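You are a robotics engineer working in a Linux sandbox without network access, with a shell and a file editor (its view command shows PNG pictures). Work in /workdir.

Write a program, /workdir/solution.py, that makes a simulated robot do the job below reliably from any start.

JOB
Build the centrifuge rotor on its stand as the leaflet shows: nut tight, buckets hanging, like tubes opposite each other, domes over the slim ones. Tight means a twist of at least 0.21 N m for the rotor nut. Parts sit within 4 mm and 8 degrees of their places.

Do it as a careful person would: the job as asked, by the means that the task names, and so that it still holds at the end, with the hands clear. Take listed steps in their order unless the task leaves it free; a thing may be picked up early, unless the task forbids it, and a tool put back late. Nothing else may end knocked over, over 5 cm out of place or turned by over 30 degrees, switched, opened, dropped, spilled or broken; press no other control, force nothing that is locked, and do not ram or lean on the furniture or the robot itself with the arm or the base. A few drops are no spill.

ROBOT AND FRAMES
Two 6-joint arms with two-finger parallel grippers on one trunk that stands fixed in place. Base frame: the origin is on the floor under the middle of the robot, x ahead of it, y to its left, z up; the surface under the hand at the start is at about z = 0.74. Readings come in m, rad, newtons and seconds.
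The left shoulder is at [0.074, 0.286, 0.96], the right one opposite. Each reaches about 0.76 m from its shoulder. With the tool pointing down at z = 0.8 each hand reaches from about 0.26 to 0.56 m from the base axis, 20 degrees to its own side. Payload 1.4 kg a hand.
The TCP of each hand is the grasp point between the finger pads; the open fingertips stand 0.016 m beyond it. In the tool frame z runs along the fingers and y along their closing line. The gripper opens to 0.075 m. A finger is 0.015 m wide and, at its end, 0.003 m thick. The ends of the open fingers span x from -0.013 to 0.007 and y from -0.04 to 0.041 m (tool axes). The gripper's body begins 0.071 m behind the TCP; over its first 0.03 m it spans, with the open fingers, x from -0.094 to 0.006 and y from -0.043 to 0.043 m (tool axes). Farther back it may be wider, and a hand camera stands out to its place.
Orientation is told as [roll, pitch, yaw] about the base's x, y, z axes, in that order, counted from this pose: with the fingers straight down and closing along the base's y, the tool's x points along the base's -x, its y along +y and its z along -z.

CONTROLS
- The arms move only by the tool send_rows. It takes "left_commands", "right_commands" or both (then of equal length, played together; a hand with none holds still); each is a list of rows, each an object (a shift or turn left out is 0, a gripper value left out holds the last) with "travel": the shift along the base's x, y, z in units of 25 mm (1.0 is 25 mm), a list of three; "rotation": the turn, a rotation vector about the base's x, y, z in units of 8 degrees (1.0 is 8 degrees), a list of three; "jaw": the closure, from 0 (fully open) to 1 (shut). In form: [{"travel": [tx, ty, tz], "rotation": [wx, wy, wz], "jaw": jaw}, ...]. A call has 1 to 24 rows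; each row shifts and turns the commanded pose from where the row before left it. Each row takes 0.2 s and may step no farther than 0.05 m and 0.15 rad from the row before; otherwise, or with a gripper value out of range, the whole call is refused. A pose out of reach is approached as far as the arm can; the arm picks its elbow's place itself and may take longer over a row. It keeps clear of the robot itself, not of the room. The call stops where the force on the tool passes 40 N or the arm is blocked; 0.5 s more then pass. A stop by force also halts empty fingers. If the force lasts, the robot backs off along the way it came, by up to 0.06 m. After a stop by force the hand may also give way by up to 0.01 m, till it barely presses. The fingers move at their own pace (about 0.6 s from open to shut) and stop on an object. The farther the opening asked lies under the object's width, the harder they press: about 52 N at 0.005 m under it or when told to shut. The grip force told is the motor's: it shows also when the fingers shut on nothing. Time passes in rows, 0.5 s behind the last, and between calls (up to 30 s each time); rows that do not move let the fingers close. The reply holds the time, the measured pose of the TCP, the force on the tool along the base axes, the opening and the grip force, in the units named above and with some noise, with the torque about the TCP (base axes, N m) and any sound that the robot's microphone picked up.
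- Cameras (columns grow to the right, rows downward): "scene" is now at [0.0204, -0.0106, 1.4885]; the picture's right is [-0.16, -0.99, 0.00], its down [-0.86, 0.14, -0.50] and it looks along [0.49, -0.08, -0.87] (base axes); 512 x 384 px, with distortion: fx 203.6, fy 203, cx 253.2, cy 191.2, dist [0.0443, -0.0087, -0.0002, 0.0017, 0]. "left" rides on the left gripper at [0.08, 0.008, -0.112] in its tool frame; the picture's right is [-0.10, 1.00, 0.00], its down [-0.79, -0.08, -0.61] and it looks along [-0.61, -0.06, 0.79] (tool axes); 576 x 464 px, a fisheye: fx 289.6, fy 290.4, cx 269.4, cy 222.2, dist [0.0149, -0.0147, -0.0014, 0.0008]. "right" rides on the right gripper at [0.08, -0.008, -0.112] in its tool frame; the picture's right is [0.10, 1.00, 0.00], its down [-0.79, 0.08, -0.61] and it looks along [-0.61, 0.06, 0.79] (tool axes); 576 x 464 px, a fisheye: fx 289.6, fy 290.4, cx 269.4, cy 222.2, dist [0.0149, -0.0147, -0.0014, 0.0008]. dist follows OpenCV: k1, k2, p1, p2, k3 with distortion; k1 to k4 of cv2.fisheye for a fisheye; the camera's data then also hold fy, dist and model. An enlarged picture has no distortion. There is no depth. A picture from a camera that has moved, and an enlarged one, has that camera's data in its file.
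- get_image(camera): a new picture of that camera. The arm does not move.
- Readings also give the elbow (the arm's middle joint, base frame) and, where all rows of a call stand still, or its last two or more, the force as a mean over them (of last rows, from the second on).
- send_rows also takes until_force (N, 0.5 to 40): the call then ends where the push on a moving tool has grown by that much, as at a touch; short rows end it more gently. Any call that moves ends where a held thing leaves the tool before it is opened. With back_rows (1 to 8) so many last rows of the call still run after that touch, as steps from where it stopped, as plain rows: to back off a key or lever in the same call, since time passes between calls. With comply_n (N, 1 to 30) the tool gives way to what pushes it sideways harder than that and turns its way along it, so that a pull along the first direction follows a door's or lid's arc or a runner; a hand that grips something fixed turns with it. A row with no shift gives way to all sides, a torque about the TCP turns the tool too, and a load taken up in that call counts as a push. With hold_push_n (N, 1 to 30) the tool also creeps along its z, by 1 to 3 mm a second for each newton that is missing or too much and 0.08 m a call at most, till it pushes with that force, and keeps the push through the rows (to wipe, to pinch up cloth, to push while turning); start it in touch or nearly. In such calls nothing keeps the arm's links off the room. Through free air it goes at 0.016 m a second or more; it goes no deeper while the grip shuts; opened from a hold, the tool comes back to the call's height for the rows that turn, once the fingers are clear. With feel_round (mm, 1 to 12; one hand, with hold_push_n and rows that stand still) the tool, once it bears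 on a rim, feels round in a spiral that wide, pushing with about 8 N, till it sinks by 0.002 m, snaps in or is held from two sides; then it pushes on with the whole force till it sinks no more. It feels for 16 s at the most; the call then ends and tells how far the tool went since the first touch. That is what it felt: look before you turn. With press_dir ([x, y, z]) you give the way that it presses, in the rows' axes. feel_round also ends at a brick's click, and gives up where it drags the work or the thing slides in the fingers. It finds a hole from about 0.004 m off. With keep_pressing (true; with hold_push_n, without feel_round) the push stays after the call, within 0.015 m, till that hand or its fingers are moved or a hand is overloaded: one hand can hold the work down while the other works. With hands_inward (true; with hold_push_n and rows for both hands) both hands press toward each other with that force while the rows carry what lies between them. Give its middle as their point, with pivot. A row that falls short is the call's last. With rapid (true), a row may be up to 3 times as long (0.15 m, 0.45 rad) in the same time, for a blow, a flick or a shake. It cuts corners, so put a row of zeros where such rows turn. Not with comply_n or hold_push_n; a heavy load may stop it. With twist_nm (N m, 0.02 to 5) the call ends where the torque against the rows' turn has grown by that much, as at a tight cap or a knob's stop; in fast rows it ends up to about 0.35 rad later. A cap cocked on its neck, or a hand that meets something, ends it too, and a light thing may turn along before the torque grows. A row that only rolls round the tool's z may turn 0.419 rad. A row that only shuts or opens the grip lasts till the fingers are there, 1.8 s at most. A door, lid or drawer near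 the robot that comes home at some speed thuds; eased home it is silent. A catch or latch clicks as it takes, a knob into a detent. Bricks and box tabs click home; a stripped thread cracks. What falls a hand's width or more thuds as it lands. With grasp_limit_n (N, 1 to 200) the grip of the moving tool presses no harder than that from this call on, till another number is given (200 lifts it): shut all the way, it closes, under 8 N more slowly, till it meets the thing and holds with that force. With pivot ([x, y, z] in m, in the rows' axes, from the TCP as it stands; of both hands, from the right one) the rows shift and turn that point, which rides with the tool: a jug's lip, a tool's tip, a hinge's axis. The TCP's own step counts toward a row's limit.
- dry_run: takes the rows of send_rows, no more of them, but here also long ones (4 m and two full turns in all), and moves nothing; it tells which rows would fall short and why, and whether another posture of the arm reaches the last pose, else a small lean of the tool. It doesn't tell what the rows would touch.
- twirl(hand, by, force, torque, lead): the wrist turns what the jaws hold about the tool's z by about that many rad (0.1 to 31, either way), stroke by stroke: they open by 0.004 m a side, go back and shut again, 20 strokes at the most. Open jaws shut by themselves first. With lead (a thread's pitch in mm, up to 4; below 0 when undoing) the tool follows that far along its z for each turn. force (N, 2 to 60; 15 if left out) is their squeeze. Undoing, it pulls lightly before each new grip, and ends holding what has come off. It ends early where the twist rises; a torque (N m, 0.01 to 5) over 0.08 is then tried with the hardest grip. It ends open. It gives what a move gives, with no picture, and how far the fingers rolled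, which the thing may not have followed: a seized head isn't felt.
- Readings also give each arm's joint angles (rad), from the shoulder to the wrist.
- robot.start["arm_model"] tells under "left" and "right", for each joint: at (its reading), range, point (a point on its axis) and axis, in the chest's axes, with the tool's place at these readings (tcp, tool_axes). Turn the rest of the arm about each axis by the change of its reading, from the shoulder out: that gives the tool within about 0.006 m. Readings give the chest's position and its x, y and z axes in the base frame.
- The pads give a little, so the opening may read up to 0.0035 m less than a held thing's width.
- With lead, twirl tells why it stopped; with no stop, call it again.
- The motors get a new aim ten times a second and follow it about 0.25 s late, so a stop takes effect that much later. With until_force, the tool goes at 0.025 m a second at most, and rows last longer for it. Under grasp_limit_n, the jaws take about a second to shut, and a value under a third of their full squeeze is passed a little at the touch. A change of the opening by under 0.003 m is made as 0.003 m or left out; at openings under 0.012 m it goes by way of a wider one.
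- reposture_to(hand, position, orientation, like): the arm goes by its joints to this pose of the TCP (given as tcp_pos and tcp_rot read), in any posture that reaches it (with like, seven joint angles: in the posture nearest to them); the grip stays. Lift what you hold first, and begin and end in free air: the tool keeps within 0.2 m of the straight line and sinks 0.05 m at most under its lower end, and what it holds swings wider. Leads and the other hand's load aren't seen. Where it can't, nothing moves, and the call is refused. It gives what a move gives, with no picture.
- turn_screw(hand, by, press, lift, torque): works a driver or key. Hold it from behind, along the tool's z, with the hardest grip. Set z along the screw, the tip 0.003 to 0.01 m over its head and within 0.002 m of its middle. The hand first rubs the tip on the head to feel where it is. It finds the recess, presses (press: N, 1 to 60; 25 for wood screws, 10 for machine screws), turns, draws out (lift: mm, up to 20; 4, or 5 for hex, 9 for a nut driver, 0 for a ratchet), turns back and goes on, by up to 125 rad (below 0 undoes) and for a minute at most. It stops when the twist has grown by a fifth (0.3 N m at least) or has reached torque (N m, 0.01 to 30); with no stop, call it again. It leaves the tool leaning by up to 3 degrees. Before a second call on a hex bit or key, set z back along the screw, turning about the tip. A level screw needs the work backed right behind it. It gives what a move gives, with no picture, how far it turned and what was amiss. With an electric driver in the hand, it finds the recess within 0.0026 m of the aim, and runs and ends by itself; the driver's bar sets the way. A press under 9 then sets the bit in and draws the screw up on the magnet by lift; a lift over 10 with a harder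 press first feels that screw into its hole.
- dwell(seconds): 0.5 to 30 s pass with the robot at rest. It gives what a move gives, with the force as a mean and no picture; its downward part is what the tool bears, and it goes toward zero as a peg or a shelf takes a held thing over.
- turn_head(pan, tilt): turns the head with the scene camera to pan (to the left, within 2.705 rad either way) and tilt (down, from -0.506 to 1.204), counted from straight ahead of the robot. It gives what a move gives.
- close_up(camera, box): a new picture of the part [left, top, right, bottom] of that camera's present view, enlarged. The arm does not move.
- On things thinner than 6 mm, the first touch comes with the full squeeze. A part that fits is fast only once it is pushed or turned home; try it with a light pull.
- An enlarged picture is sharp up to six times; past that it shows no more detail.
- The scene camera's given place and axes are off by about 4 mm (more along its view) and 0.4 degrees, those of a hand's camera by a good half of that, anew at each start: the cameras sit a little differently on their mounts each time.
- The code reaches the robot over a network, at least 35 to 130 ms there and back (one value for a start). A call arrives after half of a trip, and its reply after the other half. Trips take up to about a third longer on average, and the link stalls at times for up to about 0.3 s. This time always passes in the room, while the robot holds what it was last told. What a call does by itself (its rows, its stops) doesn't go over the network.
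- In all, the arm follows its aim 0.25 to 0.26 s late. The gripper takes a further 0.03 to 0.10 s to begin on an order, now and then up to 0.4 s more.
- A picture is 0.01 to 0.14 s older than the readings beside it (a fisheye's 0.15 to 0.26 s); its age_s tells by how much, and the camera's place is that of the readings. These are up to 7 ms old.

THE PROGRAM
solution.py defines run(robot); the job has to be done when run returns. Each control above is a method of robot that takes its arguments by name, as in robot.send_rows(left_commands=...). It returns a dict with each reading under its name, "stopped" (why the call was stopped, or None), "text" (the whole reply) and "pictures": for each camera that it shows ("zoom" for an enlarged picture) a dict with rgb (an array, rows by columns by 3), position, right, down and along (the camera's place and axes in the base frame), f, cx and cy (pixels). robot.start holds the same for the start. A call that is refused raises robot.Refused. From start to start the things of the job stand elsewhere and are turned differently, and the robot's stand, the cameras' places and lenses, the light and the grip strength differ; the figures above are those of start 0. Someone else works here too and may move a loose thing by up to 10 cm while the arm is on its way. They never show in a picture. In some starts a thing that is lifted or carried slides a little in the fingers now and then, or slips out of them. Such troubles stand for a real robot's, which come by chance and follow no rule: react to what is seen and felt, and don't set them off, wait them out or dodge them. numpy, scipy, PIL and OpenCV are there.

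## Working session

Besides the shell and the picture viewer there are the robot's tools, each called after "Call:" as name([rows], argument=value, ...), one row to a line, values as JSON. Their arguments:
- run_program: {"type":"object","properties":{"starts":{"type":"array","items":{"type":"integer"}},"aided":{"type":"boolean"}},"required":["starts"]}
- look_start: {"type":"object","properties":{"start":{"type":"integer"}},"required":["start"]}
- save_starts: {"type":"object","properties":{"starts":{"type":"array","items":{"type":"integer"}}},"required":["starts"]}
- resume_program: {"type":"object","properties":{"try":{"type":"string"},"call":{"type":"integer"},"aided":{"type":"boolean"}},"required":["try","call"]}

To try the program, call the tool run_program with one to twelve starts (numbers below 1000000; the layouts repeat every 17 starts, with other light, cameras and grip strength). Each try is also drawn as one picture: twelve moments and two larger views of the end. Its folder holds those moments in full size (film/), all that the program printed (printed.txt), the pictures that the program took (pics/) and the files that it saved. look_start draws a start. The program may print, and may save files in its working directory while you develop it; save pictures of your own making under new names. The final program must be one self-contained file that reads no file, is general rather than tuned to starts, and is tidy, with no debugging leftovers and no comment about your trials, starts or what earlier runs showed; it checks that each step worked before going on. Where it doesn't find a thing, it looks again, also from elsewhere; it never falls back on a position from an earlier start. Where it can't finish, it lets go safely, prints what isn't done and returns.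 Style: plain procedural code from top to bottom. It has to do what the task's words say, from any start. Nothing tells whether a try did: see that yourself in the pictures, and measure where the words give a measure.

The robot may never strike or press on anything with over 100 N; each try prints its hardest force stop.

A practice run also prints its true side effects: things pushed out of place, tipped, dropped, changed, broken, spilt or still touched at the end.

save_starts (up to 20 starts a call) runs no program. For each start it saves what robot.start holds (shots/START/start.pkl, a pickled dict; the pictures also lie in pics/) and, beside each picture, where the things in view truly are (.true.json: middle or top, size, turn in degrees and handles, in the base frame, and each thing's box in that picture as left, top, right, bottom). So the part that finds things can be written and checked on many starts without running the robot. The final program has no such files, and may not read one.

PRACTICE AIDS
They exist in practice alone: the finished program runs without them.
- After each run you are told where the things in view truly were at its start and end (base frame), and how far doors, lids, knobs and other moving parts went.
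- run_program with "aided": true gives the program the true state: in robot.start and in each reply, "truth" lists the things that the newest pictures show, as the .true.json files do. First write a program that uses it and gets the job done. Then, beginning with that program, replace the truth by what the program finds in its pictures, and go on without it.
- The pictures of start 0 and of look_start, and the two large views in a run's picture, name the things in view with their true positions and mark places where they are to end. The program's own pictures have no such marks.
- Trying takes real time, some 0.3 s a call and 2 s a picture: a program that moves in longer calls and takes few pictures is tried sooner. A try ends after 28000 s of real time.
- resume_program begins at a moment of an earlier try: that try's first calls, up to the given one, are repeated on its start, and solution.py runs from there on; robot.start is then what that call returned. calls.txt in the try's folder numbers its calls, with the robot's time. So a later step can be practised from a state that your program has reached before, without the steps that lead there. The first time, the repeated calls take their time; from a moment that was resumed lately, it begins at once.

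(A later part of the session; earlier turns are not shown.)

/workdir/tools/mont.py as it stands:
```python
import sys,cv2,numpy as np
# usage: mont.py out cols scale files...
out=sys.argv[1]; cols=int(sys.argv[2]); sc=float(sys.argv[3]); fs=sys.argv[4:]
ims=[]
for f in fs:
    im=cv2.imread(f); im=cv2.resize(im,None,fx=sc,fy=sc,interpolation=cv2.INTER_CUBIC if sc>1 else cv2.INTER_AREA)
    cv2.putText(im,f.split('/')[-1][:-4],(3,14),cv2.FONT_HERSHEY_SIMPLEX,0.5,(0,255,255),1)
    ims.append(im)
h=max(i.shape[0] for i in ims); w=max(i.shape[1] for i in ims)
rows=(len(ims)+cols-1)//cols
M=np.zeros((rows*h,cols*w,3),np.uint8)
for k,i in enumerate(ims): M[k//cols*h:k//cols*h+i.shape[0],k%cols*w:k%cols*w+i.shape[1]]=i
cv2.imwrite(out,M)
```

```bash
cd /workdir; cat tools/dev.py; for f in t_rec t_id t_id2 t_see drops; do echo "#### $f"; cat tools/$f.py; done; ls runs | tail -40
```

```text
import sys; sys.path.insert(0,'/workdir')
import numpy as np, cv2, pickle, time
import main as M
np.set_printoptions(precision=2,suppress=True,linewidth=200)
NAMES={'rotor stand':'stand','rotor yoke':'yoke','rotor nut':'nut','rotor bucket':'bucket','yellow tube adapter':'yellow adapter','blue tube adapter':'blue adapter','slim spin tube':'slim tube','wide spin tube':'wide tube','aerosol dome':'dome'}
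class Fake:
    def __init__(s,start): s.start=start
def truth_things(lists):
    seen={}
    for L in lists:
        for t in L or []:
            if t['name'] in NAMES: seen[(t['name'],tuple(t['centre']))]=t
    return [(NAMES[t['name']],M.frame([t['centre'][0],t['centre'][1],t['foot_top_z'][0]],M.turned(np.radians(t['yaw'])))) for t in seen.values()]
def overlay(pic,sc=1.0,things=None,mask=True):
    im=np.clip((pic['rgb'][:,:,::-1]/255.)**0.75*255,0,255).astype(np.uint8)
    im=cv2.resize(im,None,fx=sc,fy=sc,interpolation=cv2.INTER_CUBIC)
    if mask:
        cs,_=cv2.findContours(cv2.resize((pic['free']>0.5).astype(np.uint8),None,fx=sc,fy=sc,interpolation=cv2.INTER_NEAREST),cv2.RETR_LIST,cv2.CHAIN_APPROX_SIMPLE); cv2.drawContours(im,cs,-1,(120,60,60),1)
    for t,e in M.in_view(pic,things or M.world['things']):
        u,n,own,_=M.linearised(pic,t,e); k=max(1,.35e-3*np.median(np.linalg.norm(own[:,0,:3],axis=1))); o,f=M.edge_offsets(pic,u,n,1.5*k)
        for q,ok in zip(u,f&(abs(o)<1.5*k)):
            cv2.circle(im,tuple(np.round(((q+.5)*sc-.5)*16).astype(int)),14,(0,255,0) if ok else (255,0,255),-1,cv2.LINE_AA,4)
        if t['match'] is not None: cv2.putText(im,'%d'%(t['match']*100),tuple((u.mean(0)*sc).astype(int)),0,0.45,(0,255,255),1)
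    return im
def grid(ims,cols):
    h=max(i.shape[0] for i in ims);w=max(i.shape[1] for i in ims);G=np.zeros((-(-len(ims)//cols)*h,cols*w,3),np.uint8)
    for k,i in enumerate(ims): G[k//cols*h:k//cols*h+i.shape[0],k%cols*w:k%cols*w+i.shape[1]]=i
    return G
def replay(run,n):
    st,side,pic,truth=pickle.load(open('/workdir/runs/%s/lk/%d.pkl'%(run,n),'rb')); M.world.update(pickle.loads(st))
    for t in M.world['things']: t.update(M.SHAPES[t['kind']])
    pic=M.prepare(side,pic); M.loosen_arm(side,pic['reading']); return pic,truth
def plot(x,y,cols=None,w=800,h=170,title='',line=True):
    im=np.full((h,w,3),255,np.uint8); x=np.asarray(x,float); y=np.asarray(y,float); lo,hi=np.percentile(y,[0.5,99.5]); pad=(hi-lo)*.08+1e-9; lo-=pad; hi+=pad
    X=(40+(x-x.min())/(np.ptp(x)+1e-9)*(w-50)).astype(int); Y=((hi-y)/(hi-lo)*h).astype(int)
    st=10**np.floor(np.log10((hi-lo)/2.5)); st*=(1,2,5)[min(2,int((hi-lo)/st/9))]
    for v in np.arange(np.ceil(lo/st)*st,hi,st):
        yy=int((hi-v)/(hi-lo)*h); cv2.line(im,(38,yy),(w,yy),(225,225,225)); cv2.putText(im,'%.3g'%round(v,6),(0,yy+4),0,.35,(0,0,0))
    if line: cv2.polylines(im,[np.c_[X,Y].astype(np.int32)],False,(200,200,200))
    for k in range(len(X)): cv2.circle(im,(int(X[k]),int(Y[k])),2,(0,0,0) if cols is None else tuple(map(int,cols[k])),-1)
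    cv2.putText(im,'%s x:%.3g..%.3g'%(title,x.min(),x.max()),(45,11),0,.4,(0,100,0)); im[-1]=0; return im

def upgrade(ckdir):
    import glob
    M.world.setdefault('mishap',True)
    if 'homes' in M.world: return
    f=sorted(glob.glob(ckdir+'/*.pkl'),key=lambda f:int(f.split('/')[-1][:-4]))[1]; w=pickle.load(open(f,'rb'))
    M.world['homes']={t['slot'].start:(t['kind'],t['pose'][:3,3]) for t in w['things'] if not t['hand']}; M.world['mishap']=True
#### t_rec
from dev import *
import sys,resource
run,ck,kind=sys.argv[1],sys.argv[2],sys.argv[3]
M.world.update(pickle.load(open('/workdir/runs/%s/ck/%s.pkl'%(run,ck),'rb'))); upgrade('/workdir/runs/%s/ck'%run)
for t in M.world['things']:
    t.update(M.SHAPES[t['kind']])
    if t['hand'] and t['kind']!='fingers': M.forget(t)
for t in M.of_kind(kind):
    if M.lacking(kind): break
    if M.loose(t): M.forget(t)
rng=np.random.default_rng(int(sys.argv[4]) if len(sys.argv)>4 else 0); P=M.SHAPES[kind]; n=0
def desc(side,T):
    h=M.heading_of(T); x=M.turned(-h)@T[:3,2]; return 'tilt%4d head%5d'%(np.degrees(np.arctan2(x[0],-x[2])),np.degrees(M.wrapped(h-M.outward(side,T[:3,3]))))
while n<14:
    mid=np.array([rng.uniform(.32,.58),rng.uniform(-.45,0) if kind!='bucket' else rng.uniform(.05,.35),M.TABLE+P['radius']]); psi=rng.uniform(-np.pi,np.pi)
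    pose=M.frame(mid,M.turned(psi)@M.ON_ITS_SIDE)@M.frame(-P['height']/2*M.UP)
    if M.gaps(M.placed(pose,np.outer([0,.5,1],M.UP)*P['height']),M.columns()[:-1])[0].min()<P['radius']: continue
    n+=1; th=M.add_thing(kind,pose,(1,1,1,1)); out='%s psi%5d:'%(mid[:2],np.degrees(psi))
    for k in range(3):
        t0=time.time(); p=M.plan_move(M.plan_recovery,th); side=p['side']; A=M.resting_pose(th)@p['grip']; goal=M.frame(M.seat_pose(p['seat'])[:3,3],p['seat']['lean']); B=goal@p['grip']
        cl=M.clearance(A,M.gap_for(kind),[th]); ra=M.posture(side,A)[2]
        th.update(hand=side,pose=np.linalg.inv(p['grip'])); assert np.allclose(M.carry_pose(p,0),B,atol=1e-6)
        w=M.way_between(side,A,M.raised(B,.029)); need=w[:,2,3]+M.lift_needed(side,w); hs=[min(need[:k+2].max(),need[max(k-1,0):].max()) for k in range(len(w))]
        path=np.array([M.raised(q,h-q[2,3]) for q,h in zip(w,hs)])
        out+='\n      %s s%5.2f take %s cl%3d r%5.2f -> %s at %s put %s  path room %.2f top %.3f %.1fs'%(side[0],p['score'],desc(side,A),cl*1e3,ra,'UP ' if goal[2,2]>.5 else 'lay',goal[:2,3],desc(side,B),M.posture(side,path)[2].min(),max(hs),time.time()-t0)
        th.update(hand=None,pose=goal)
        if goal[2,2]>.5: break
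    print(out); M.forget(th)
print(resource.getrusage(0).ru_maxrss/1024)
#### t_id
from dev import *
ims=[]
for a in sys.argv[1:]:
    run,wide,k,kind=a.split(':'); kind=kind.replace('_',' ')
    pic,truth=replay(run,int(wide)); M.fit(pic,M.world['things']); eye=M.viewpoint(pic)[1][:3,3]
    spots=M.fallen_spots(pic,kind); print(a,'spots',np.array(spots),[(q['centre'],q['tilt']) for q in truth if NAMES.get(q['name'])==kind and q['tilt']>20])
    im=overlay(pic)
    for s in spots: cv2.circle(im,tuple(M.project(pic,M.viewpoint(pic)[1],s).astype(int)),6,(0,0,255),2)
    ims.append(im)
    pic,truth=replay(run,int(k)); M.fit(pic,M.world['things'])
    c=np.array([pic['cx'],pic['cy']]); s=min(spots,key=lambda s:np.linalg.norm(M.project(pic,M.viewpoint(pic)[1],s)-np.array(pic['rgb'].shape[1::-1])/2))
    t=M.identify(pic,kind,M.ways_to_rest(kind,eye,s),(10,.5,1,12))
    print(s,t and (M.point_on(t,500*t['height']),t['pose'][:3,2],t['match'],len(M.visible_edges(pic,t))))
    ims.append(overlay(pic,things=[t] if t else None))
cv2.imwrite('../view/a.png',grid(ims,2))
#### t_id2
"""identify on recorded enlarged pictures: evidence of true and false fits"""
from dev import *
import glob
cv2.setNumThreads(1)
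for run in sys.argv[1:]:
    ks=sorted(int(f.split('/')[-1][:-4]) for f in glob.glob('/workdir/runs/%s/lk/*.pkl'%run)); done={}
    for a,k in zip(ks,ks[1:]):
        if k!=a+1: continue
        st,side,p,truth=pickle.load(open('/workdir/runs/%s/lk/%d.pkl'%(run,k),'rb'))
        if 'dist' in p: continue
        pic,truth=replay(run,k)
        for t in list(M.world['things']):
            if M.lying(t): M.forget(t)
        kinds=[kk for kk in M.TOPPLING if M.lacking(kk)]
        if not kinds or len(M.world['things'])<14 or M.held_by(side): continue
        cam=M.viewpoint(pic)[1]; eye=cam[:3,3]
        if eye[2]<1.05: continue
        h,w=pic['rgb'].shape[:2]; ray=cam[:3,:3]@np.array([(w/2-pic['cx'])/pic['f'],(h/2-pic['cy'])/pic['f'],1])
        for kind in kinds:
            spot=eye+ray*(M.TABLE+M.SHAPES[kind]['radius']-eye[2])/ray[2]
            key=(kind,side,tuple((spot[:2]/.03).round()),tuple((eye/.05).round()))
            if key in done: continue
            done[key]=1
            tr=[q for q in truth if NAMES.get(q['name'])==kind and q['tilt']>30]
            d=min([np.linalg.norm(np.subtract(q['centre'],spot)[:2]) for q in tr],default=9)
            M.fit(pic,M.world['things']); before=M.snapshot(); best=(-99,0,0,None,0)
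            for pose in M.ways_to_rest(kind,eye,spot):
                t=M.add_thing(kind,pose,(10,.5,1,12)); M.fit(pic,[t])
                if (t['match'] or 0)>.5: best=max(best,(M.evidence(pic,t),t['match'],(t['match']-.5)*len(M.visible_edges(pic,t)),M.point_on(t,500*t['height']).tolist(),M.lying(t)))
                M.restore(before); before=M.snapshot()
            e=min([np.linalg.norm(np.subtract(q['centre'],best[3])[:2]) for q in truth if NAMES.get(q['name'])==kind],default=9) if best[3] else 9
            if best[3] or d<.08: print(run,k,side[0],kind,'spot off %.0f'%(d*1e3),'TRUE ' if e<.03 else 'false','ev %.0f m %.2f old %.0f lying %d'%(*best[:3],best[4]),np.array(best[3] or [0]),flush=True)
#### t_see
"""crops of the wide pictures round a true position: run a b x y z"""
from dev import *
import glob
ims=[]
for a in sys.argv[1:]:
    run,lo,hi,x,y,z=a.split(':'); P=np.array([x,y,z],float); n=0; seen=[]
    for k in sorted(int(f.split('/')[-1][:-4]) for f in glob.glob('/workdir/runs/%s/lk/*.pkl'%run)):
        if not int(lo)<=k<=int(hi): continue
        st,side,p,truth=pickle.load(open('/workdir/runs/%s/lk/%d.pkl'%(run,k),'rb'))
        if 'dist' not in p or any(np.linalg.norm(np.subtract(p['position'],s))<.03 for s in seen): continue
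        seen.append(p['position']); pic,truth=replay(run,k); cam=M.viewpoint(pic)[1]; u=M.project(pic,cam,P)
        if not(0<u[0]<576 and 0<u[1]<464) or n>=8: continue
        im=cv2.getRectSubPix(np.clip((pic['rgb'][:,:,::-1]/255.)**.75*255,0,255).astype(np.uint8),(96,96),tuple(u)); im=cv2.resize(im,(192,192),interpolation=cv2.INTER_CUBIC)
        cv2.circle(im,(96,96),3,(0,0,255),-1); cv2.putText(im,'%s %s%d d%.2f'%(run[9:],side[0],k,np.linalg.norm(cam[:3,3]-P)),(2,12),0,.42,(0,0,255),1); ims.append(im); n+=1
    ims+=[np.zeros((192,192,3),np.uint8)]*(8-n)
cv2.imwrite('../view/a.png',grid(ims,8))
#### drops
"""where lost parts came to rest"""
import pickle,sys,glob,re,numpy as np
NAME={'bucket':'bucket','yellow adapter':'adapter','blue adapter':'adapter','slim tube':'tube','wide tube':'tube','dome':'dome','nut':'nut','yoke':'yoke'}
for d in sorted(sum([glob.glob('/workdir/runs/%s*'%a) for a in sys.argv[1:]],[])):
    try: L=open(d+'/log.txt').read().split('\n')
    except: continue
    ks=sorted(int(f.split('/')[-1][:-4]) for f in glob.glob(d+'/lk/*.pkl'))
    kind=None; ev=[]
    for i,l in enumerate(L):
        m=re.match(r'== set_in c\d+ \w+ (.*?) score',l)
        if m: kind=m.group(1)
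        if 'left the tool' in l or l.startswith('== DROP'):
            ll=l if 'left the tool' in l else L[i+1]
            m=re.match(r'\s+c(\d+) .* d\[(.*?)\].*-> \[(.*?)\]',ll)
            if m and (not ev or ev[-1][0]!=int(m.group(1))): ev.append((int(m.group(1)),kind,m.group(2),m.group(3),'drop' if l.startswith('==') else 'slip'))
    print(d.split('/')[-1],open(d+'/printed.txt').read().strip().replace('\n',' | ')[:150])
    for c,kind,dd,at,how in ev:
        def truth(k): return [q for q in pickle.load(open(d+'/lk/%d.pkl'%k,'rb'))[3] or [] if NAME[kind] in q['name']]
        before=[q for k in [k for k in ks if k<c][-25:] for q in truth(k)]
        new={}
        for k in [k for k in ks if k>c][:22]:
            for q in truth(k):
                if all(np.linalg.norm(np.subtract(q['centre'],b['centre']))>.006 for b in before) and not new: new[k]=(q['centre'],q['yaw'],q['tilt'])
        print('   c%d %s %-14s way[%s] hand at [%s] -> %s'%(c,how,kind,dd,at,new))
022_start31
022_start4
022_start7
022_start8
023_start40
023_start43
024_start4
025_start4
026_start0
026_start11
026_start13
026_start2
026_start3
026_start5
026_start6
026_start9
027_start100
027_start101
027_start102
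027_start103
027_start104
027_start105
027_start106
027_start107
027_start108
027_start109
027_start110
027_start111
028_start0
028_start1
028_start10
028_start11
028_start2
028_start3
028_start4
028_start5
028_start6
028_start7
028_start8
028_start9
```

```bash
cd /workdir/tools; python drops.py 020 021 022 026 027 2>&1 | cut -c1-230
```

```text
020_start0 yoke off [0.3 0.  0.3] 0.8796068796068796 | nut off [0.3 7.3 0.6] 0.9166666666666666 | The nut is tight: 0.44 N m. | bucket off [0.5 0.5 0.1] 0.698924
020_start1 yoke off [0.4 0.4 0.2] 0.8502673796791443 | nut off [0.2 6.9 0.4] 0.90625 | The nut is tight: 0.53 N m. | bucket off [1.2 0.7 0.1] 0.6583850931677019 
020_start2 yoke off [0.3 0.1 0.1] 0.8732394366197183 | nut off [0.2 7.3 0.6] 0.9375 | The nut is tight: 0.51 N m. | bucket off [0.4 0.7 0. ] 0.7543859649122807 |
020_start3 yoke off [ 0.3 -0.2  0.2] 0.8244274809160306 | nut off [0.2 7.6 0.7] 0.8350515463917526 | The nut is tight: 0.46 N m. | bucket off [1.1 0.5 0.2] 0.664
021_start10 The nut is tightened with 0.46 N m. | FAIL hang_buckets Unfinished('the bucket does not go into its place')
021_start11 The nut is tightened with 0.39 N m. | DONE
021_start12 The nut is tightened with 0.49 N m. | DONE
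021_start13 The nut is tightened with 0.47 N m. | DONE
021_start14 The nut is tightened with 0.53 N m. | DONE
   c489 slip blue adapter   way[25.0 117.6 117.4] hand at [402.9 -143.7 983.0] -> {491: ([0.401, -0.179, 0.787], -115.0, 0)}
   c679 slip wide tube      way[-0.2 -0.3 80.8] hand at [524.6 -294.0 940.0] -> {695: ([0.415, -0.063, 0.949], -17.0, 2)}
021_start15 The nut is tightened with 0.50 N m. | FAIL put_on_domes Unfinished('the dome does not go into its place')
021_start4 The nut is tightened with 0.44 N m. | FAIL hang_buckets Unfinished('the bucket does not go into its place')
021_start5 The nut is tightened with 0.63 N m. | DONE
   c385 slip blue adapter   way[4.4 -1.5 7.2] hand at [439.2 -455.7 865.2] -> {403: ([0.504, 0.002, 0.921], -17.0, 0)}
021_start6 The nut is tightened with 0.48 N m. | DONE
021_start7 The nut is tightened with 0.63 N m. | FAIL hang_buckets Unfinished('the bucket does not go into its place')
021_start8 The nut is tightened with 0.50 N m. | FAIL hang_buckets Unfinished('the bucket does not go into its place')
021_start9 The nut is tightened with 0.52 N m. | DONE
   c30 slip yoke           way[0.2 -0.2 93.9] hand at [399.9 178.9 861.8] -> {33: ([0.391, 0.181, 0.755], -92.0, 0)}
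   c501 slip blue adapter   way[20.7 377.4 120.0] hand at [387.4 -414.0 874.1] -> {517: ([0.426, -0.079, 0.924], -43.0, 0)}
022_start1 The nut is tightened with 0.48 N m. | DONE
022_start10 The nut is tightened with 0.44 N m. | DONE
022_start15 The nut is tightened with 0.48 N m. | DONE
022_start16 The nut is tightened with 0.41 N m. | FAIL insert_adapters Unfinished('a blue adapter was not found')
   c368 slip blue adapter   way[38.0 168.0 3.1] hand at [522.3 -132.9 985.5] -> {370: ([0.479, -0.212, 0.761], -36.0, 90)}
022_start17 The nut is tightened with 0.39 N m. | DONE
022_start19 The nut is tightened with 0.50 N m. | DONE
022_start22 The nut is tightened with 0.40 N m. | DONE
022_start3 The nut is tightened with 0.56 N m. | DONE
022_start31 The nut is tightened with 0.43 N m. | DONE
022_start4 The nut is tightened with 0.49 N m. | FAIL insert_adapters Unfinished('a yellow adapter was not found')
   c420 slip yellow adapter way[-30.8 264.4 127.7] hand at [439.0 -269.7 976.2] -> {423: ([0.39, -0.227, 0.761], -165.0, 90)}
022_start7 The nut is tightened with 0.59 N m. | DONE
022_start8 The nut is tightened with 0.47 N m. | DONE
   c333 slip blue adapter   way[0.1 0.2 33.7] hand at [462.7 -450.6 870.3] -> {351: ([0.564, -0.036, 0.94], -15.0, 0)}
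026_start0 FAIL hang_buckets Unfinished('a bucket could not be put into its place') | FAIL insert_adapters Unfinished('a yellow adapter could not be put into its
   c74 drop nut            way[182.8 348.5 77.0] hand at [485.1 -36.9 917.1] -> {}
   c118 drop bucket         way[-157.5 -476.8 65.1] hand at [491.4 -101.6 1007.4] -> {120: ([0.656, 0.352, 0.765], 160.0, 90)}
   c192 slip bucket         way[0.0 0.0 0.0] hand at [551.0 22.3 855.4] -> {196: ([0.56, -0.012, 0.814], -169.0, 0)}
   c1027 drop wide tube      way[-122.0 31.3 -18.0] hand at [441.1 -172.4 984.3] -> {1045: ([0.441, -0.163, 0.912], -29.0, 2)}
   c1071 drop slim tube      way[-140.9 -31.0 -21.8] hand at [418.0 -287.9 981.3] -> {1074: ([0.51, -0.322, 0.75], 160.0, 88)}
026_start11 FAIL fasten_nut Unfinished('a nut was not found') | FAIL hang_buckets Unfinished('a bucket could not be put into its place') | FAIL insert_tubes Unfin
   c60 drop nut            way[57.6 414.2 41.0] hand at [467.2 -34.1 919.6] -> {}
   c107 drop bucket         way[-89.4 -193.0 12.8] hand at [484.8 -92.5 989.3] -> {109: ([0.524, 0.161, 0.765], 38.0, 90)}
   c340 drop blue adapter   way[105.5 203.1 124.6] hand at [543.1 -20.0 987.4] -> {342: ([0.461, -0.194, 0.787], -106.0, 0)}
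   c556 drop slim tube      way[-127.8 383.4 15.6] hand at [395.0 -49.3 1014.9] -> {558: ([0.44, -0.177, 0.75], -143.0, 88)}
   c580 drop wide tube      way[-219.4 -98.6 31.0] hand at [320.8 -457.2 986.0] -> {603: ([0.327, -0.457, 0.91], -128.0, 1)}
026_start13 FAIL hang_buckets Unfinished('a bucket could not be put into its place') | FAIL insert_adapters Unfinished('a blue adapter could not be put into its p
   c71 drop nut            way[225.7 381.8 132.5] hand at [505.4 -67.7 917.3] -> {98: ([0.508, -0.065, 0.872], 64.0, 0)}
   c110 drop bucket         way[-120.3 -465.5 54.8] hand at [471.6 -109.9 1009.3] -> {112: ([0.524, 0.371, 0.765], -101.0, 90)}
   c127 drop bucket         way[18.6 -295.2 75.7] hand at [564.9 -91.8 1007.1] -> {129: ([0.589, 0.272, 0.784], -101.0, 0)}
   c182 drop bucket         way[17.5 -78.3 13.8] hand at [550.0 15.6 985.3] -> {184: ([0.517, 0.077, 0.784], -97.0, 0)}
   c986 slip blue adapter   way[16.1 340.6 121.1] hand at [465.5 -418.7 956.2] -> {988: ([0.487, -0.387, 0.761], 130.0, 90)}
   c1445 drop slim tube      way[-120.8 -73.2 -19.9] hand at [473.1 -348.7 982.6] -> {1462: ([0.465, -0.358, 0.917], -115.0, 1)}
026_start2 FAIL hang_buckets Unfinished('a bucket could not be put into its place') | FAIL insert_tubes Unfinished('a wide tube could not be put into its place')
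   c200 drop bucket         way[-20.2 -344.5 114.5] hand at [459.7 -1.6 981.8] -> {202: ([0.564, 0.368, 0.765], 108.0, 90)}
   c486 drop wide tube      way[-57.6 314.1 8.3] hand at [532.9 -79.5 1024.1] -> {488: ([0.881, -0.226, 0.756], -171.0, 88)}
   c748 drop slim tube      way[-188.4 235.3 74.6] hand at [387.8 -94.6 1025.0] -> {750: ([0.441, -0.281, 0.75], -175.0, 88)}
   c1420 drop dome           way[80.0 143.7 162.3] hand at [475.4 -158.7 986.1] -> {1422: ([0.416, -0.282, 0.77], -94.0, 0)}
026_start3 FAIL insert_tubes Unfinished('a wide tube was not found')
   c63 drop yoke           way[113.2 -266.6 39.8] hand at [489.0 -54.4 947.2] -> {80: ([0.471, -0.05, 0.897], -122.0, 0)}
   c204 drop bucket         way[-38.1 -321.4 115.9] hand at [517.5 8.8 981.2] -> {206: ([0.454, 0.311, 0.765], -47.0, 90)}
   c456 drop wide tube      way[-52.3 362.0 8.1] hand at [505.5 -1.2 1022.3] -> {458: ([0.878, -0.429, 0.756], -171.0, 88)}
   c724 drop dome           way[191.4 100.4 157.5] hand at [531.1 -102.4 981.4] -> {726: ([0.44, -0.206, 0.767], 168.0, 93)}
026_start5 FAIL fasten_nut Unfinished('a nut was not found') | FAIL hang_buckets Unfinished('a bucket could not be put into its place') | FAIL insert_adapters Un
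   c31 drop yoke           way[82.4 -236.7 47.0] hand at [480.9 -70.9 949.8] -> {33: ([0.413, 0.096, 0.755], -96.0, 0)}
   c76 slip nut            way[148.4 304.6 104.6] hand at [354.7 -288.3 872.4] -> {}
   c213 drop bucket         way[-36.2 -179.4 115.1] hand at [505.0 -0.2 985.6] -> {215: ([0.54, 0.178, 0.784], -90.0, 0)}
   c407 drop yellow adapter way[94.0 180.2 27.2] hand at [529.6 -104.9 986.9] -> {425: ([0.54, -0.097, 0.919], -70.0, 0)}
   c451 drop yellow adapter way[-2.9 219.2 122.8] hand at [428.9 -142.1 989.1] -> {453: ([0.391, -0.306, 0.761], -131.0, 90)}
   c1283 drop slim tube      way[-104.0 -51.2 35.4] hand at [438.0 -347.3 984.8] -> {1301: ([0.447, -0.343, 0.916], -78.0, 2)}
   c1366 drop dome           way[184.7 -30.5 50.8] hand at [527.5 -104.0 979.1] -> {1368: ([0.095, -0.069, 0.167], 139.0, 93)}
026_start6 FAIL hang_buckets Unfinished('a bucket could not be put into its place')
   c58 drop nut            way[120.3 346.9 53.2] hand at [498.9 -42.1 918.2] -> {}
   c162 drop bucket         way[-12.9 -114.0 113.2] hand at [542.3 33.3 982.0] -> {164: ([0.559, 0.063, 0.765], -175.0, 90)}
   c814 drop blue adapter   way[84.3 200.7 22.8] hand at [532.4 25.8 1004.0] -> {816: ([0.456, -0.153, 0.787], -173.0, 0)}
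   c943 drop wide tube      way[-38.7 361.1 16.8] hand at [529.7 20.5 1021.0] -> {945: ([0.387, -0.425, 0.756], -116.0, 88)}
   c1137 drop dome           way[233.7 68.8 157.7] hand at [558.4 -76.8 978.7] -> {1139: ([0.351, -0.125, 0.77], -105.0, 0)}
026_start9 FAIL insert_adapters Unfinished('a yellow adapter has fallen where no hand can take it') | FAIL insert_tubes Unfinished('a wide tube could not be put 
   c64 drop nut            way[195.6 293.0 129.8] hand at [489.4 -62.5 921.2] -> {}
   c333 drop yellow adapter way[51.3 150.3 121.3] hand at [514.2 -132.6 992.3] -> {335: ([0.565, -0.167, 0.761], 149.0, 90)}
027_start100 The nut is tightened with 0.43 N m. | DONE
027_start101 The nut is tightened with 0.48 N m. | DONE
   c281 slip bucket         way[0.2 0.8 109.9] hand at [581.7 180.0 935.0] -> {286: ([0.58, 0.2, 0.784], -92.0, 0)}
   c347 slip bucket         way[-170.9 -309.4 128.3] hand at [416.8 -44.1 1001.9] -> {351: ([0.415, -0.041, 0.814], -167.0, 0)}
   c392 slip blue adapter   way[0.3 -0.5 139.5] hand at [501.7 -186.2 967.7] -> {397: ([0.438, -0.132, 0.761], -120.0, 90)}
027_start102 The nut is tightened with 0.44 N m. | DONE
   c609 slip dome           way[0.3 -0.2 53.2] hand at [335.3 -127.5 849.9] -> {614: ([0.318, -0.137, 0.77], -55.0, 0)}
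027_start103 The nut is tightened with 0.54 N m. | FAIL hang_buckets Unfinished('a bucket could not be put into its place')
   c270 slip bucket         way[-68.7 -422.3 117.2] hand at [572.5 77.2 956.8] -> {272: ([0.597, -0.145, 0.773], -81.0, 77)}
027_start104 The nut is tightened with 0.46 N m. | DONE
027_start105 The nut is tightened with 0.50 N m. | DONE
   c29 slip blue adapter   way[0.3 0.0 22.2] hand at [411.7 -182.8 857.9] -> {}
027_start106 The nut is tightened with 0.52 N m. | DONE
027_start107 The nut is tightened with 0.53 N m. | DONE
027_start108 The nut is tightened with 0.47 N m. | DONE
027_start109 The nut is tightened with 0.49 N m. | DONE
027_start110 The nut is tightened with 0.59 N m. | DONE
   c400 slip yellow adapter way[-13.9 349.4 142.4] hand at [462.7 -221.5 987.2] -> {402: ([0.471, -0.296, 0.787], -81.0, 0)}
027_start111 The nut is tightened with 0.42 N m. | DONE
```

```bash
cd /workdir/tools; python drops.py 028 2>&1 | cut -c1-200
```

```text
028_start0 A nut has slipped out of the fingers. | A bucket has slipped out of the fingers. | FAIL hang_buckets Unfinished('a bucket was not found') | FAIL inser
   c66 drop nut            way[45.8 82.9 11.7] hand at [330.3 -292.2 848.0] -> {}
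   c125 drop bucket         way[-62.4 -177.2 66.4] hand at [599.4 196.5 949.4] -> {128: ([0.508, 0.254, 0.784], -128.0, 180)}
   c1664 drop slim tube      way[-8.2 181.2 6.2] hand at [553.7 -83.7 1012.3] -> {1667: ([0.623, -0.095, 0.75], -36.0, 88)}
   c1844 drop wide tube      way[-117.7 25.7 35.4] hand at [451.1 -179.4 984.6] -> {1847: ([0.49, -0.178, 0.799], -87.0, 7)}
028_start1 A wide tube has slipped out of the fingers. | FAIL insert_tubes Unfinished('a wide tube was not found') | A dome has slipped out of the fingers. | FAI
   c453 drop wide tube      way[-114.7 122.2 98.4] hand at [467.8 -204.7 1049.0] -> {456: ([0.555, -0.192, 0.756], -13.0, 88)}
   c515 drop dome           way[85.7 237.9 160.7] hand at [442.6 -72.1 982.8] -> {518: ([0.319, -0.191, 0.77], -66.0, 0)}
028_start10 A bucket has slipped out of the fingers. | FAIL hang_buckets Unfinished('a bucket was not found')
   c159 drop bucket         way[-62.9 -123.2 103.8] hand at [517.3 94.2 966.8] -> {162: ([0.501, 0.066, 0.774], 8.0, 75)}
028_start11 A nut has slipped out of the fingers. | FAIL fasten_nut Unfinished('a nut was not found') | A bucket has slipped out of the fingers. | A bucket has sl
   c61 drop nut            way[41.7 293.1 12.8] hand at [452.1 -152.1 893.8] -> {}
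   c126 drop bucket         way[-35.8 -79.1 21.3] hand at [540.8 16.3 990.2] -> {129: ([0.561, 0.05, 0.784], -87.0, 0)}
   c254 drop bucket         way[-88.1 -3.8 -2.1] hand at [474.7 62.5 977.6] -> {257: ([0.538, 0.053, 0.784], -76.0, 0)}
   c288 slip bucket         way[-0.7 1.4 139.9] hand at [540.6 62.7 940.0] -> {291: ([0.474, 0.098, 0.765], -82.0, 90)}
   c1097 drop slim tube      way[-75.0 193.0 77.0] hand at [481.2 -119.0 1018.1] -> {1100: ([0.456, -0.148, 0.75], -91.0, 88)}
   c1382 drop slim tube      way[-15.4 53.5 5.9] hand at [514.4 -366.4 948.4] -> {}
028_start2 A bucket has slipped out of the fingers. | A blue adapter has slipped out of the fingers. | FAIL insert_adapters Unfinished('a blue adapter was not fo
   c212 drop bucket         way[-10.5 -129.4 40.0] hand at [485.3 219.0 906.6] -> {216: ([0.446, 0.366, 0.765], -165.0, 90)}
   c384 drop blue adapter   way[12.6 275.6 123.0] hand at [386.7 -179.3 982.8] -> {388: ([0.395, -0.236, 0.847], -31.0, 0)}
   c532 drop slim tube      way[-53.2 85.9 5.4] hand at [523.0 -254.1 1013.5] -> {535: ([0.153, -0.558, 0.01], 88.0, 88)}
   c633 drop dome           way[66.3 76.4 94.4] hand at [374.1 -98.1 968.2] -> {636: ([0.449, -0.216, 0.77], -137.0, 180)}
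028_start3 A yoke has slipped out of the fingers. | A bucket has slipped out of the fingers. | FAIL hang_buckets Unfinished('a bucket was not found') | A slim tu
   c62 drop yoke           way[20.8 -45.9 1.7] hand at [404.0 170.0 908.5] -> {80: ([0.472, -0.05, 0.897], -123.0, 0)}
   c214 drop bucket         way[-23.6 -28.2 101.0] hand at [562.6 60.1 962.9] -> {217: ([0.597, 0.028, 0.765], -136.0, 90)}
   c550 drop slim tube      way[-82.2 128.2 7.8] hand at [459.7 -183.9 1015.5] -> {553: ([0.464, -0.186, 0.75], -128.0, 88)}
   c890 drop dome           way[108.6 186.8 131.3] hand at [424.4 -122.3 950.6] -> {894: ([-0.001, -0.128, 0.17], -125.0, 180)}
028_start4 A nut has slipped out of the fingers. | A slim tube has slipped out of the fingers. | A slim tube has slipped out of the fingers. | FAIL insert_tubes 
   c58 drop nut            way[55.2 151.0 7.1] hand at [411.7 -290.3 876.9] -> {}
   c445 drop slim tube      way[1.4 205.2 61.2] hand at [539.4 -248.0 1009.4] -> {448: ([0.376, -0.316, 0.75], -19.0, 88)}
   c538 drop slim tube      way[-125.5 264.5 22.0] hand at [409.0 -74.6 1019.6] -> {541: ([0.862, 0.132, 0.01], -168.0, 88)}
   c682 drop dome           way[99.1 52.4 161.8] hand at [403.4 -202.6 978.1] -> {685: ([0.366, -0.222, 0.77], -85.0, 0)}
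028_start5 A yoke has slipped out of the fingers. | FAIL mount_yoke Unfinished('a yoke was not found')
   c31 drop yoke           way[66.4 -188.3 42.3] hand at [464.0 -20.6 945.6] -> {34: ([0.436, 0.017, 0.77], -110.0, 10)}
028_start6 A nut has slipped out of the fingers. | A bucket has slipped out of the fingers. | A dome has slipped out of the fingers.
   c62 drop nut            way[114.1 331.5 50.6] hand at [491.2 -63.7 917.7] -> {}
   c219 drop bucket         way[-4.9 -57.1 102.4] hand at [553.1 77.2 970.3] -> {222: ([0.552, 0.138, 0.784], -102.0, 0)}
   c586 drop dome           way[37.9 9.9 130.1] hand at [349.6 -130.1 943.4] -> {590: ([0.358, -0.124, 0.77], -102.0, 0)}
028_start7 A bucket has slipped out of the fingers. | A bucket has slipped out of the fingers. | A bucket has slipped out of the fingers. | A wide tube has slipp
   c87 drop bucket         way[-33.7 -181.6 87.0] hand at [602.4 80.7 954.2] -> {90: ([0.63, 0.241, 0.765], 38.0, 90)}
   c117 slip bucket         way[-0.4 -0.1 106.6] hand at [542.9 282.6 844.7] -> {121: ([0.538, 0.231, 0.765], 172.0, 90)}
   c303 drop bucket         way[-3.0 -125.9 85.1] hand at [498.6 102.5 951.2] -> {306: ([0.47, 0.224, 0.765], 41.0, 90)}
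   c530 drop wide tube      way[-35.1 110.4 15.0] hand at [560.0 -108.0 1011.6] -> {533: ([0.589, -0.145, 0.799], -85.0, 0)}
   c779 drop slim tube      way[-83.9 79.4 64.6] hand at [509.6 -194.8 1016.8] -> {782: ([0.508, -0.298, 0.75], 78.0, 88)}
   c1084 drop dome           way[106.8 131.8 163.0] hand at [433.9 -81.2 983.2] -> {1087: ([0.401, -0.143, 0.767], -17.0, 93)}
028_start8 A bucket has slipped out of the fingers. | A bucket has slipped out of the fingers. | FAIL hang_buckets Unfinished('a bucket has fallen where no hand 
   c101 slip bucket         way[-39.9 -401.4 158.2] hand at [541.7 -96.2 1010.5] -> {104: ([0.648, -0.195, 0.765], -117.0, 90)}
   c193 slip bucket         way[7.1 -5.0 17.2] hand at [569.2 66.0 886.7] -> {197: ([0.534, 0.126, 0.765], -133.0, 90)}
   c277 drop yellow adapter way[76.5 225.2 119.1] hand at [547.5 -141.8 990.3] -> {280: ([0.439, -0.198, 0.787], -83.0, 0)}
   c555 slip blue adapter   way[3.1 -1.5 7.5] hand at [450.5 -448.5 866.1] -> {582: ([0.447, -0.453, 0.871], -66.0, 1)}
   c603 slip blue adapter   way[3.5 -1.5 8.7] hand at [446.2 -448.6 863.4] -> {624: ([0.437, -0.449, 0.787], -65.0, 0)}
   c621 slip blue adapter   way[0.2 -0.0 22.1] hand at [442.6 -447.5 856.9] -> {624: ([0.437, -0.449, 0.787], -65.0, 0)}
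   c634 drop slim tube      way[-44.3 262.5 15.2] hand at [559.5 -52.6 1017.0] -> {637: ([0.58, -0.084, 0.797], -65.0, 16)}
   c883 drop dome           way[72.5 91.9 125.6] hand at [407.4 -225.1 945.0] -> {887: ([0.378, -0.267, 0.77], -71.0, 0)}
028_start9 A nut has slipped out of the fingers. | A yellow adapter has slipped out of the fingers. | A yellow adapter has slipped out of the fingers. | FAIL che
   c57 drop nut            way[20.6 25.8 36.1] hand at [300.8 -327.9 818.8] -> {}
   c301 drop yellow adapter way[46.7 135.4 121.4] hand at [510.4 -152.6 994.1] -> {304: ([0.575, -0.166, 0.761], -74.0, 90)}
   c414 slip yellow adapter way[-0.6 -0.4 135.5] hand at [601.4 -170.5 881.5] -> {418: ([0.565, -0.171, 0.761], -72.0, 90)}
```

```bash
cd /workdir/runs; ls 028_start11 | head -20; for d in 028_start*; do echo "== $d"; awk '/#### check_rotor/{f=1} f&&/^L/{print}' $d/log.txt | tail -1 | cut -c1-220; done; awk '/#### check_rotor/{f=1} f&&/^L/{print}' 028_start6/log.txt | cut -c1-220
```

```text
calls.txt
ck
film
film.png
lk
log.txt
moves.pkl
ov
pics
printed.txt
solution.py
== 028_start0
L2090 r f1296 corr[-0.2 -0.0 0.1 0.0 0.0 0.0] do7:74 yo14:83 bu15:86 bu16:84 bu18:46 nu21:95
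== 028_start1
L563 r f1358 corr[0.0 0.1 0.1 0.0 -0.0 -0.0] fi1:91 bl3:89 bl4:90 ye5:91 do8:81 nu9:91 wi11:89 sl12:87 yo14:84 bu17:95 bu18:72
== 028_start10
L802 r f1227 corr[-0.0 -0.0 -0.0 -0.0 0.0 -0.0] fi1:96 st2:73 do7:81 do8:85 nu9:96 yo10:80 bu15:71 bu17:74 bu18:74
== 028_start11
L1655 r f1120 corr[-0.1 -0.1 0.1 -0.0 -0.0 -0.0] fi1:97 bl3:57 do7:84 yo14:85 bu15:84 bu16:74 bu17:73 do282:79
== 028_start2
L742 r f1231 corr[-0.0 -0.0 -0.0 -0.0 0.0 -0.0] nu9:93 yo12:87 bu17:74 bu22:62 do49:82
== 028_start3
L957 r f865 corr[0.0 -0.0 0.0 0.0 -0.0 0.0] fi1:100 st2:89 bl4:83 ye6:98 do7:70 nu9:93 wi10:91 bu15:66 bu16:63 bu17:83 yo20:82 bu40:70
== 028_start4
L719 r f1203 corr[0.9 -0.9 -0.9 0.0 -0.0 -0.1] fi1:77 st2:35 bl3:89 bl4:90 ye6:95 wi10:92 yo13:81 bu14:38 bu16:80 bu17:65 bu18:73 nu20:92 do51:77
== 028_start5
== 028_start6
L662 r f1315 corr[0.0 0.0 -0.1 0.0 0.0 -0.0] fi1:89 wi11:91 yo13:77 bu18:68 nu22:92 do34:72
== 028_start7
L1343 r f930 corr[-0.0 0.0 0.0 0.0 0.0 0.0] fi1:72 st2:60 ye5:64 nu8:94 yo9:82 wi10:87 bl14:85 bu15:69 bu18:70 do153:78
== 028_start8
L924 r f1417 corr[0.1 0.0 -0.1 0.0 -0.0 -0.0] fi1:93 nu8:95 yo11:59 bu17:54 do98:65
== 028_start9
L759 r f878 corr[-0.0 0.0 0.1 0.0 0.0 0.0] fi1:95 st2:58 bl3:71 bl4:76 do7:84 do8:87 wi10:84 yo11:20 wi12:85 bu15:37 bu16:28 bu17:16 bu18:58 nu20:95
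L646 r f1383 corr[0.5 1.2 -0.7 -0.1 0.2 0.1] st2:70 bl3:94 bl4:86 do8:79 wi11:83 yo13:85 bu15:73 bu16:60 bu18:69 nu22:93 bu31:86 do34:72
L647 r f1099 corr[0.0 0.0 0.1 0.0 0.0 0.0] fi1:88 st2:57 bl3:92 do8:76 wi11:81 yo13:79 bu15:88 bu16:54 bu18:63 nu22:91 do34:88
L648 r f1592 corr[-0.0 -0.1 -0.0 -0.0 -0.0 -0.0] bl4:88 do8:78 wi10:80 wi11:93 yo13:86 nu22:90 bu31:89 do34:88
L649 r f1403 corr[-0.1 0.1 0.0 -0.0 0.0 -0.0] fi1:81 bl3:96 wi11:87 yo13:80 bu16:60 bu18:68 nu22:91 bu31:78 do34:75
L650 r f1264 corr[0.1 -0.0 -0.0 -0.0 0.0 -0.0] fi1:100 st2:58 bl4:87 do8:79 yo13:82 bu15:80 bu16:54 nu22:92 bu31:81
L651 r f1174 corr[0.0 0.0 -0.2 -0.0 0.0 -0.0] fi1:96 bl4:83 do8:79 wi10:71 yo13:82 bu15:74 bu16:45 nu22:90 bu31:79
L652 r f1545 corr[0.0 -0.0 -0.0 -0.0 0.0 -0.0] bl4:88 do8:69 wi10:78 wi11:100 yo13:83 nu22:92 bu31:87 do34:78
L653 r f1075 corr[-0.0 -0.1 -0.0 -0.0 0.0 0.0] fi1:82 st2:54 bl3:90 do8:58 wi11:84 yo13:79 bu16:56 bu18:65 nu22:90 bu31:78 do34:78
L654 r f1224 corr[-0.0 -0.0 -0.0 -0.0 0.0 -0.0] fi1:100 st2:55 bl4:86 do8:79 wi10:66 yo13:82 bu15:78 bu16:51 nu22:92 bu31:80
L655 r f926 corr[-0.1 -0.0 0.1 0.0 -0.0 -0.0] fi1:81 st2:57 bl3:90 bl4:80 do8:74 wi10:72 wi11:81 yo13:75 bu15:73 bu16:54 bu18:68 nu22:90 bu31:76 do34:75
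L656 r f1367 corr[-0.1 0.0 -0.1 -0.0 0.0 -0.0] fi1:83 bl3:93 wi11:84 yo13:76 bu16:64 bu18:68 nu22:92 bu31:55 do34:79
L657 r f1278 corr[0.1 0.0 -0.1 -0.0 -0.0 -0.0] fi1:100 st2:60 do8:79 yo13:82 bu15:79 bu16:41 nu22:89 bu31:85
L658 r f1103 corr[0.0 -0.0 -0.0 -0.0 0.0 -0.0] st2:48 bl3:94 do8:57 wi11:83 yo13:81 bu15:88 bu16:55 bu18:60 nu22:91 do34:100
L659 r f1423 corr[-0.1 0.0 0.0 -0.0 -0.0 0.0] fi1:94 bl3:92 wi11:90 yo13:76 bu16:87 bu18:68 nu22:90 bu31:80 do34:79
L660 r f1294 corr[-0.0 -0.1 0.1 0.0 0.0 -0.0] fi1:85 bl3:92 bl4:83 do8:75 wi10:76 wi11:88 yo13:82 bu15:73 bu16:87 bu18:54 nu22:92 bu31:79 do34:73
L661 r f1608 corr[0.0 -0.1 -0.0 -0.0 0.0 -0.0] bl4:86 do8:81 wi10:74 wi11:94 yo13:85 nu22:92 bu31:84
L662 r f1315 corr[0.0 0.0 -0.1 0.0 0.0 -0.0] fi1:89 wi11:91 yo13:77 bu18:68 nu22:92 do34:72
```

```bash
cd /workdir/runs; tail -22 028_start11/log.txt | cut -c1-160; ls 028_start11/film | head -20; grep -n "DROP nut" -A6 028_start11/log.txt | cut -c1-200
```

```text
L1650 r f1089 corr[0.0 -0.2 -0.1 -0.0 -0.0 -0.0] st2:72 do7:78 yo14:79 bu15:54 bu17:75 bu66:81 do282:80
L1651 r f1564 corr[0.0 -0.2 -0.0 -0.0 0.0 -0.0] bl3:61 do7:90 yo14:85 bu16:83 do282:82
L1652 r f1230 corr[0.0 -0.0 -0.1 -0.0 -0.0 -0.0] fi1:96 st2:77 do7:82 yo14:85 bu15:75 bu16:74 bu17:76 do282:83
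L1653 r f1162 corr[-0.0 0.0 0.1 -0.0 -0.0 -0.0] fi1:94 st2:74 bl3:57 do7:80 yo14:85 bu15:75 bu16:75 bu17:75 do282:81
L1654 r f1055 corr[-0.0 -0.2 0.1 0.0 -0.0 0.0] fi1:100 st2:72 bl3:88 do7:79 yo14:82 bu15:67 bu16:71 bu17:67 bu66:84 do282:72
L1655 r f1120 corr[-0.1 -0.1 0.1 -0.0 -0.0 -0.0] fi1:97 bl3:57 do7:84 yo14:85 bu15:84 bu16:74 bu17:73 do282:79
  c1656 t3739 r n15 d[-80.2 -347.2 -4.5] r[-5.4 10.4 -28.8] -> [259.4 -450.1 1019.6] F[-0.6 1.4 -0.8] T[-0.01 0.04 0.00] w75.0  
   stand          est [475.6 -24.4 804.5] lean[0.0 0.1] yaw 11.9 | ([0.473, -0.025, 0.804], -79.0, 0, [0.74, 0.869])
   blue adapter   est [547.1 -12.1 822.6] lean[0.1 -0.1] yaw 23.0 | ([0.546, -0.013, 0.822], -90.0, 0, [0.775, 0.87])
   blue adapter   est [344.0 -459.8 787.4] lean[-0.0 0.0] yaw -0.0 | ([0.329, -0.457, 0.787], -57.0, 0, [0.74, 0.835])
   yellow adapter est [401.3 -38.7 822.4] lean[-0.2 0.0] yaw 40.1 | ([0.399, -0.038, 0.822], -48.0, 0, [0.774, 0.87])
   yellow adapter est [484.6 -99.0 822.5] lean[-0.1 -0.0] yaw 5.4 | ([0.485, -0.098, 0.822], -62.0, 0, [0.774, 0.869])
   dome           est [400.6 -38.7 878.1] lean[-0.1 -0.4] yaw -5.8 | ([0.398, -0.038, 0.879], -103.0, 0, [0.848, 0.909])
   yoke           est [474.7 -24.6 840.0] lean[-0.1 -0.4] yaw 100.9 | ([0.473, -0.025, 0.84], -80.0, 0, [0.824, 0.856])
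   bucket         est [400.8 -38.1 814.2] lean[0.4 0.3] yaw 9.5 | ([0.398, -0.037, 0.814], -170.0, 0, [0.769, 0.858])
   bucket         est [548.3 -11.6 813.7] lean[0.1 0.0] yaw 9.6 | ([0.547, -0.013, 0.814], -170.0, 0, [0.769, 0.858])
   bucket         est [488.3 -97.5 813.1] lean[0.3 0.0] yaw 101.6 | ([0.485, -0.098, 0.813], -80.0, 0, [0.769, 0.857])
   bucket         est [475.3 99.0 764.7] lean[-56.6 -8.6] yaw -171.4 | ([0.474, 0.098, 0.765], -82.0, 90, [0.731, 0.799])
   slim tube      est [485.7 -98.1 839.4] lean[-1.1 -0.8] yaw -36.3 | ([0.485, -0.099, 0.839], 43.0, 0, [0.78, 0.898])
   slim tube      est [402.7 -38.6 839.2] lean[-1.0 0.2] yaw 53.7 | ([0.399, -0.037, 0.84], -49.0, 0, [0.781, 0.899])
   dome           est [488.2 -97.2 878.3] lean[-0.4 -0.3] yaw 57.7 | ([0.486, -0.098, 0.878], -32.0, 0, [0.848, 0.908])
rss 392 cpu 1691
00_0s.png
01_71s.png
02_193s.png
03_383s.png
04_654s.png
05_895s.png
06_1357s.png
07_1868s.png
08_2299s.png
09_2712s.png
10_3340s.png
11_3739s.png
77:== DROP nut row 12 of 25
78-  c61 t102 r n15 d[41.7 293.1 12.8] r[0.4 -0.1 38.7] -> [452.1 -152.1 893.8] F[-1.2 -1.3 -0.7] T[0.00 -0.02 -0.01] w46.0  
79-  c62 t102 r n1 d[0.0 0.0 0.0] r[0.0 0.0 0.0] -> [452.0 -151.9 893.9] F[-0.9 -1.4 -0.3] T[0.00 -0.03 0.01] w46.0  
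80-== set_in -> False
81-   OFF nut [122.7 9.1 1.1] match None
82-   nut            est [461.1 -148.0 880.5] lean[-23.4 -0.2] yaw 21.0 | None
83-   yoke           est [474.7 -26.1 839.9] lean[0.0 0.1] yaw 100.8 | ([0.473, -0.025, 0.84], -79.0, 0, [0.825, 0.855])
```

```bash
cd /workdir/runs; awk '/#### check_rotor/{f=1} f&&/^L/{print}' 028_start9/log.txt | cut -c1-200; awk '/#### check_rotor/{f=1} f&&/^L/{print}' 028_start4/log.txt | cut -c1-200; cd ..; python tools/mont.py view/a.png 3 0.8 runs/028_start9/ov/0757.jpg runs/028_start9/ov/0759.jpg runs/028_start4/ov/0719.jpg; tail -20 runs/028_start9/log.txt | cut -c1-140
```

```text
L752 r f1303 corr[0.7 -0.4 0.6 -0.1 0.2 -0.1] fi1:95 st2:58 bl3:78 bl4:32 do7:83 do8:93 wi10:84 yo11:36 wi12:76 bu15:44 bu16:33 bu17:10 bu18:58 nu20:95
L753 r f1490 corr[0.1 0.1 -0.1 -0.0 0.0 -0.0] fi1:96 bl3:78 do7:85 do8:91 wi10:92 yo11:37 wi12:82 bu17:18 nu20:96
L754 r f1061 corr[-0.0 0.0 -0.1 -0.0 0.0 0.0] st2:72 bl4:41 do7:96 do8:85 wi10:87 yo11:29 bu15:37 bu16:27 bu18:75 nu20:94
L755 r f1401 corr[0.1 -0.0 -0.1 -0.0 -0.0 0.0] bl4:91 do7:84 wi10:85 yo11:22 bu15:50 bu16:31 bu17:15 nu20:95
L756 r f1312 corr[0.1 0.0 -0.2 0.0 -0.0 0.0] fi1:96 do7:86 wi10:91 yo11:29 bu15:34 bu17:14 nu20:93
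L757 r f1027 corr[0.2 0.1 -0.1 -0.0 0.0 0.0] fi1:97 st2:57 bl3:75 do8:82 yo11:31 wi12:87 bu16:27 bu17:25 bu18:58 nu20:97
L758 r f1032 corr[-0.1 0.0 0.1 -0.0 0.0 0.0] st2:41 bl3:69 bl4:77 do7:96 do8:91 wi10:85 yo11:28 bu15:43 bu16:23 bu17:19 bu18:51 nu20:93
L759 r f878 corr[-0.0 0.0 0.1 0.0 0.0 0.0] fi1:95 st2:58 bl3:71 bl4:76 do7:84 do8:87 wi10:84 yo11:20 wi12:85 bu15:37 bu16:28 bu17:16 bu18:58 nu20:95
L719 r f1203 corr[0.9 -0.9 -0.9 0.0 -0.0 -0.1] fi1:77 st2:35 bl3:89 bl4:90 ye6:95 wi10:92 yo13:81 bu14:38 bu16:80 bu17:65 bu18:73 nu20:92 do51:77

  c760 t1132 r n15 d[-65.2 -330.1 -5.6] r[-2.5 8.2 -28.8] -> [256.1 -448.6 1020.3] F[-0.8 0.7 -0.3] T[-0.02 -0.01 0.00] w75.0  
   stand          est [490.7 -67.1 804.9] lean[0.0 0.1] yaw 19.3 | ([0.489, -0.059, 0.804], -80.0, 0, [0.74, 0.869])
   blue adapter   est [563.3 -59.2 822.2] lean[0.2 0.3] yaw 10.1 | ([0.564, -0.049, 0.822], -86.0, 0, [0.775, 0.87])
   blue adapter   est [415.5 -74.2 822.8] lean[1.1 -0.3] yaw 54.8 | ([0.416, -0.068, 0.822], -56.0, 0, [0.775, 0.87])
   yellow adapter est [481.2 6.0 822.1] lean[0.1 0.0] yaw 45.4 | ([0.479, 0.014, 0.822], -42.0, 0, [0.775, 0.87])
   dome           est [480.8 6.9 877.8] lean[0.0 0.1] yaw 4.3 | ([0.479, 0.015, 0.879], -92.0, 0, [0.849, 0.909])
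   dome           est [498.1 -140.6 878.6] lean[-0.7 0.1] yaw 4.6 | ([0.5, -0.133, 0.879], -67.0, 0, [0.849, 0.909])
   wide tube      est [416.1 -74.1 840.5] lean[-0.5 0.0] yaw 39.5 | ([0.416, -0.067, 0.84], -64.0, 0, [0.781, 0.899])
   yoke           est [490.5 -66.4 839.2] lean[0.0 0.0] yaw 109.0 | ([0.489, -0.059, 0.84], -83.0, 0, [0.825, 0.855])
   wide tube      est [564.5 -59.5 839.3] lean[-0.4 0.7] yaw 29.1 | ([0.564, -0.049, 0.84], -74.0, 0, [0.781, 0.899])
   slim tube      est [482.4 5.8 839.1] lean[-0.6 -0.1] yaw 34.6 | ([0.479, 0.014, 0.84], -66.0, 0, [0.781, 0.899])
   slim tube      est [499.2 -141.5 839.4] lean[-0.7 -0.4] yaw 34.6 | ([0.5, -0.134, 0.84], -69.0, 0, [0.781, 0.899])
   bucket         est [480.5 6.3 813.6] lean[0.3 0.1] yaw 109.1 | ([0.479, 0.015, 0.814], -83.0, 0, [0.77, 0.858])
   bucket         est [421.5 -83.0 813.5] lean[0.1 -0.0] yaw 18.8 | ([0.416, -0.068, 0.814], -173.0, 0, [0.77, 0.858])
   bucket         est [565.7 -39.4 813.2] lean[0.2 0.0] yaw 18.8 | ([0.563, -0.049, 0.814], -173.0, 0, [0.77, 0.858])
   bucket         est [498.2 -141.3 813.1] lean[0.2 0.1] yaw 109.5 | ([0.499, -0.133, 0.814], -82.0, 0, [0.77, 0.858])
   nut            est [489.4 -67.3 872.1] lean[-0.3 -0.1] yaw 79.8 | None
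   yellow adapter est [498.4 -142.0 822.3] lean[0.0 0.1] yaw 74.3 | ([0.5, -0.134, 0.822], -50.0, 0, [0.775, 0.87])
rss 210 cpu 132
```

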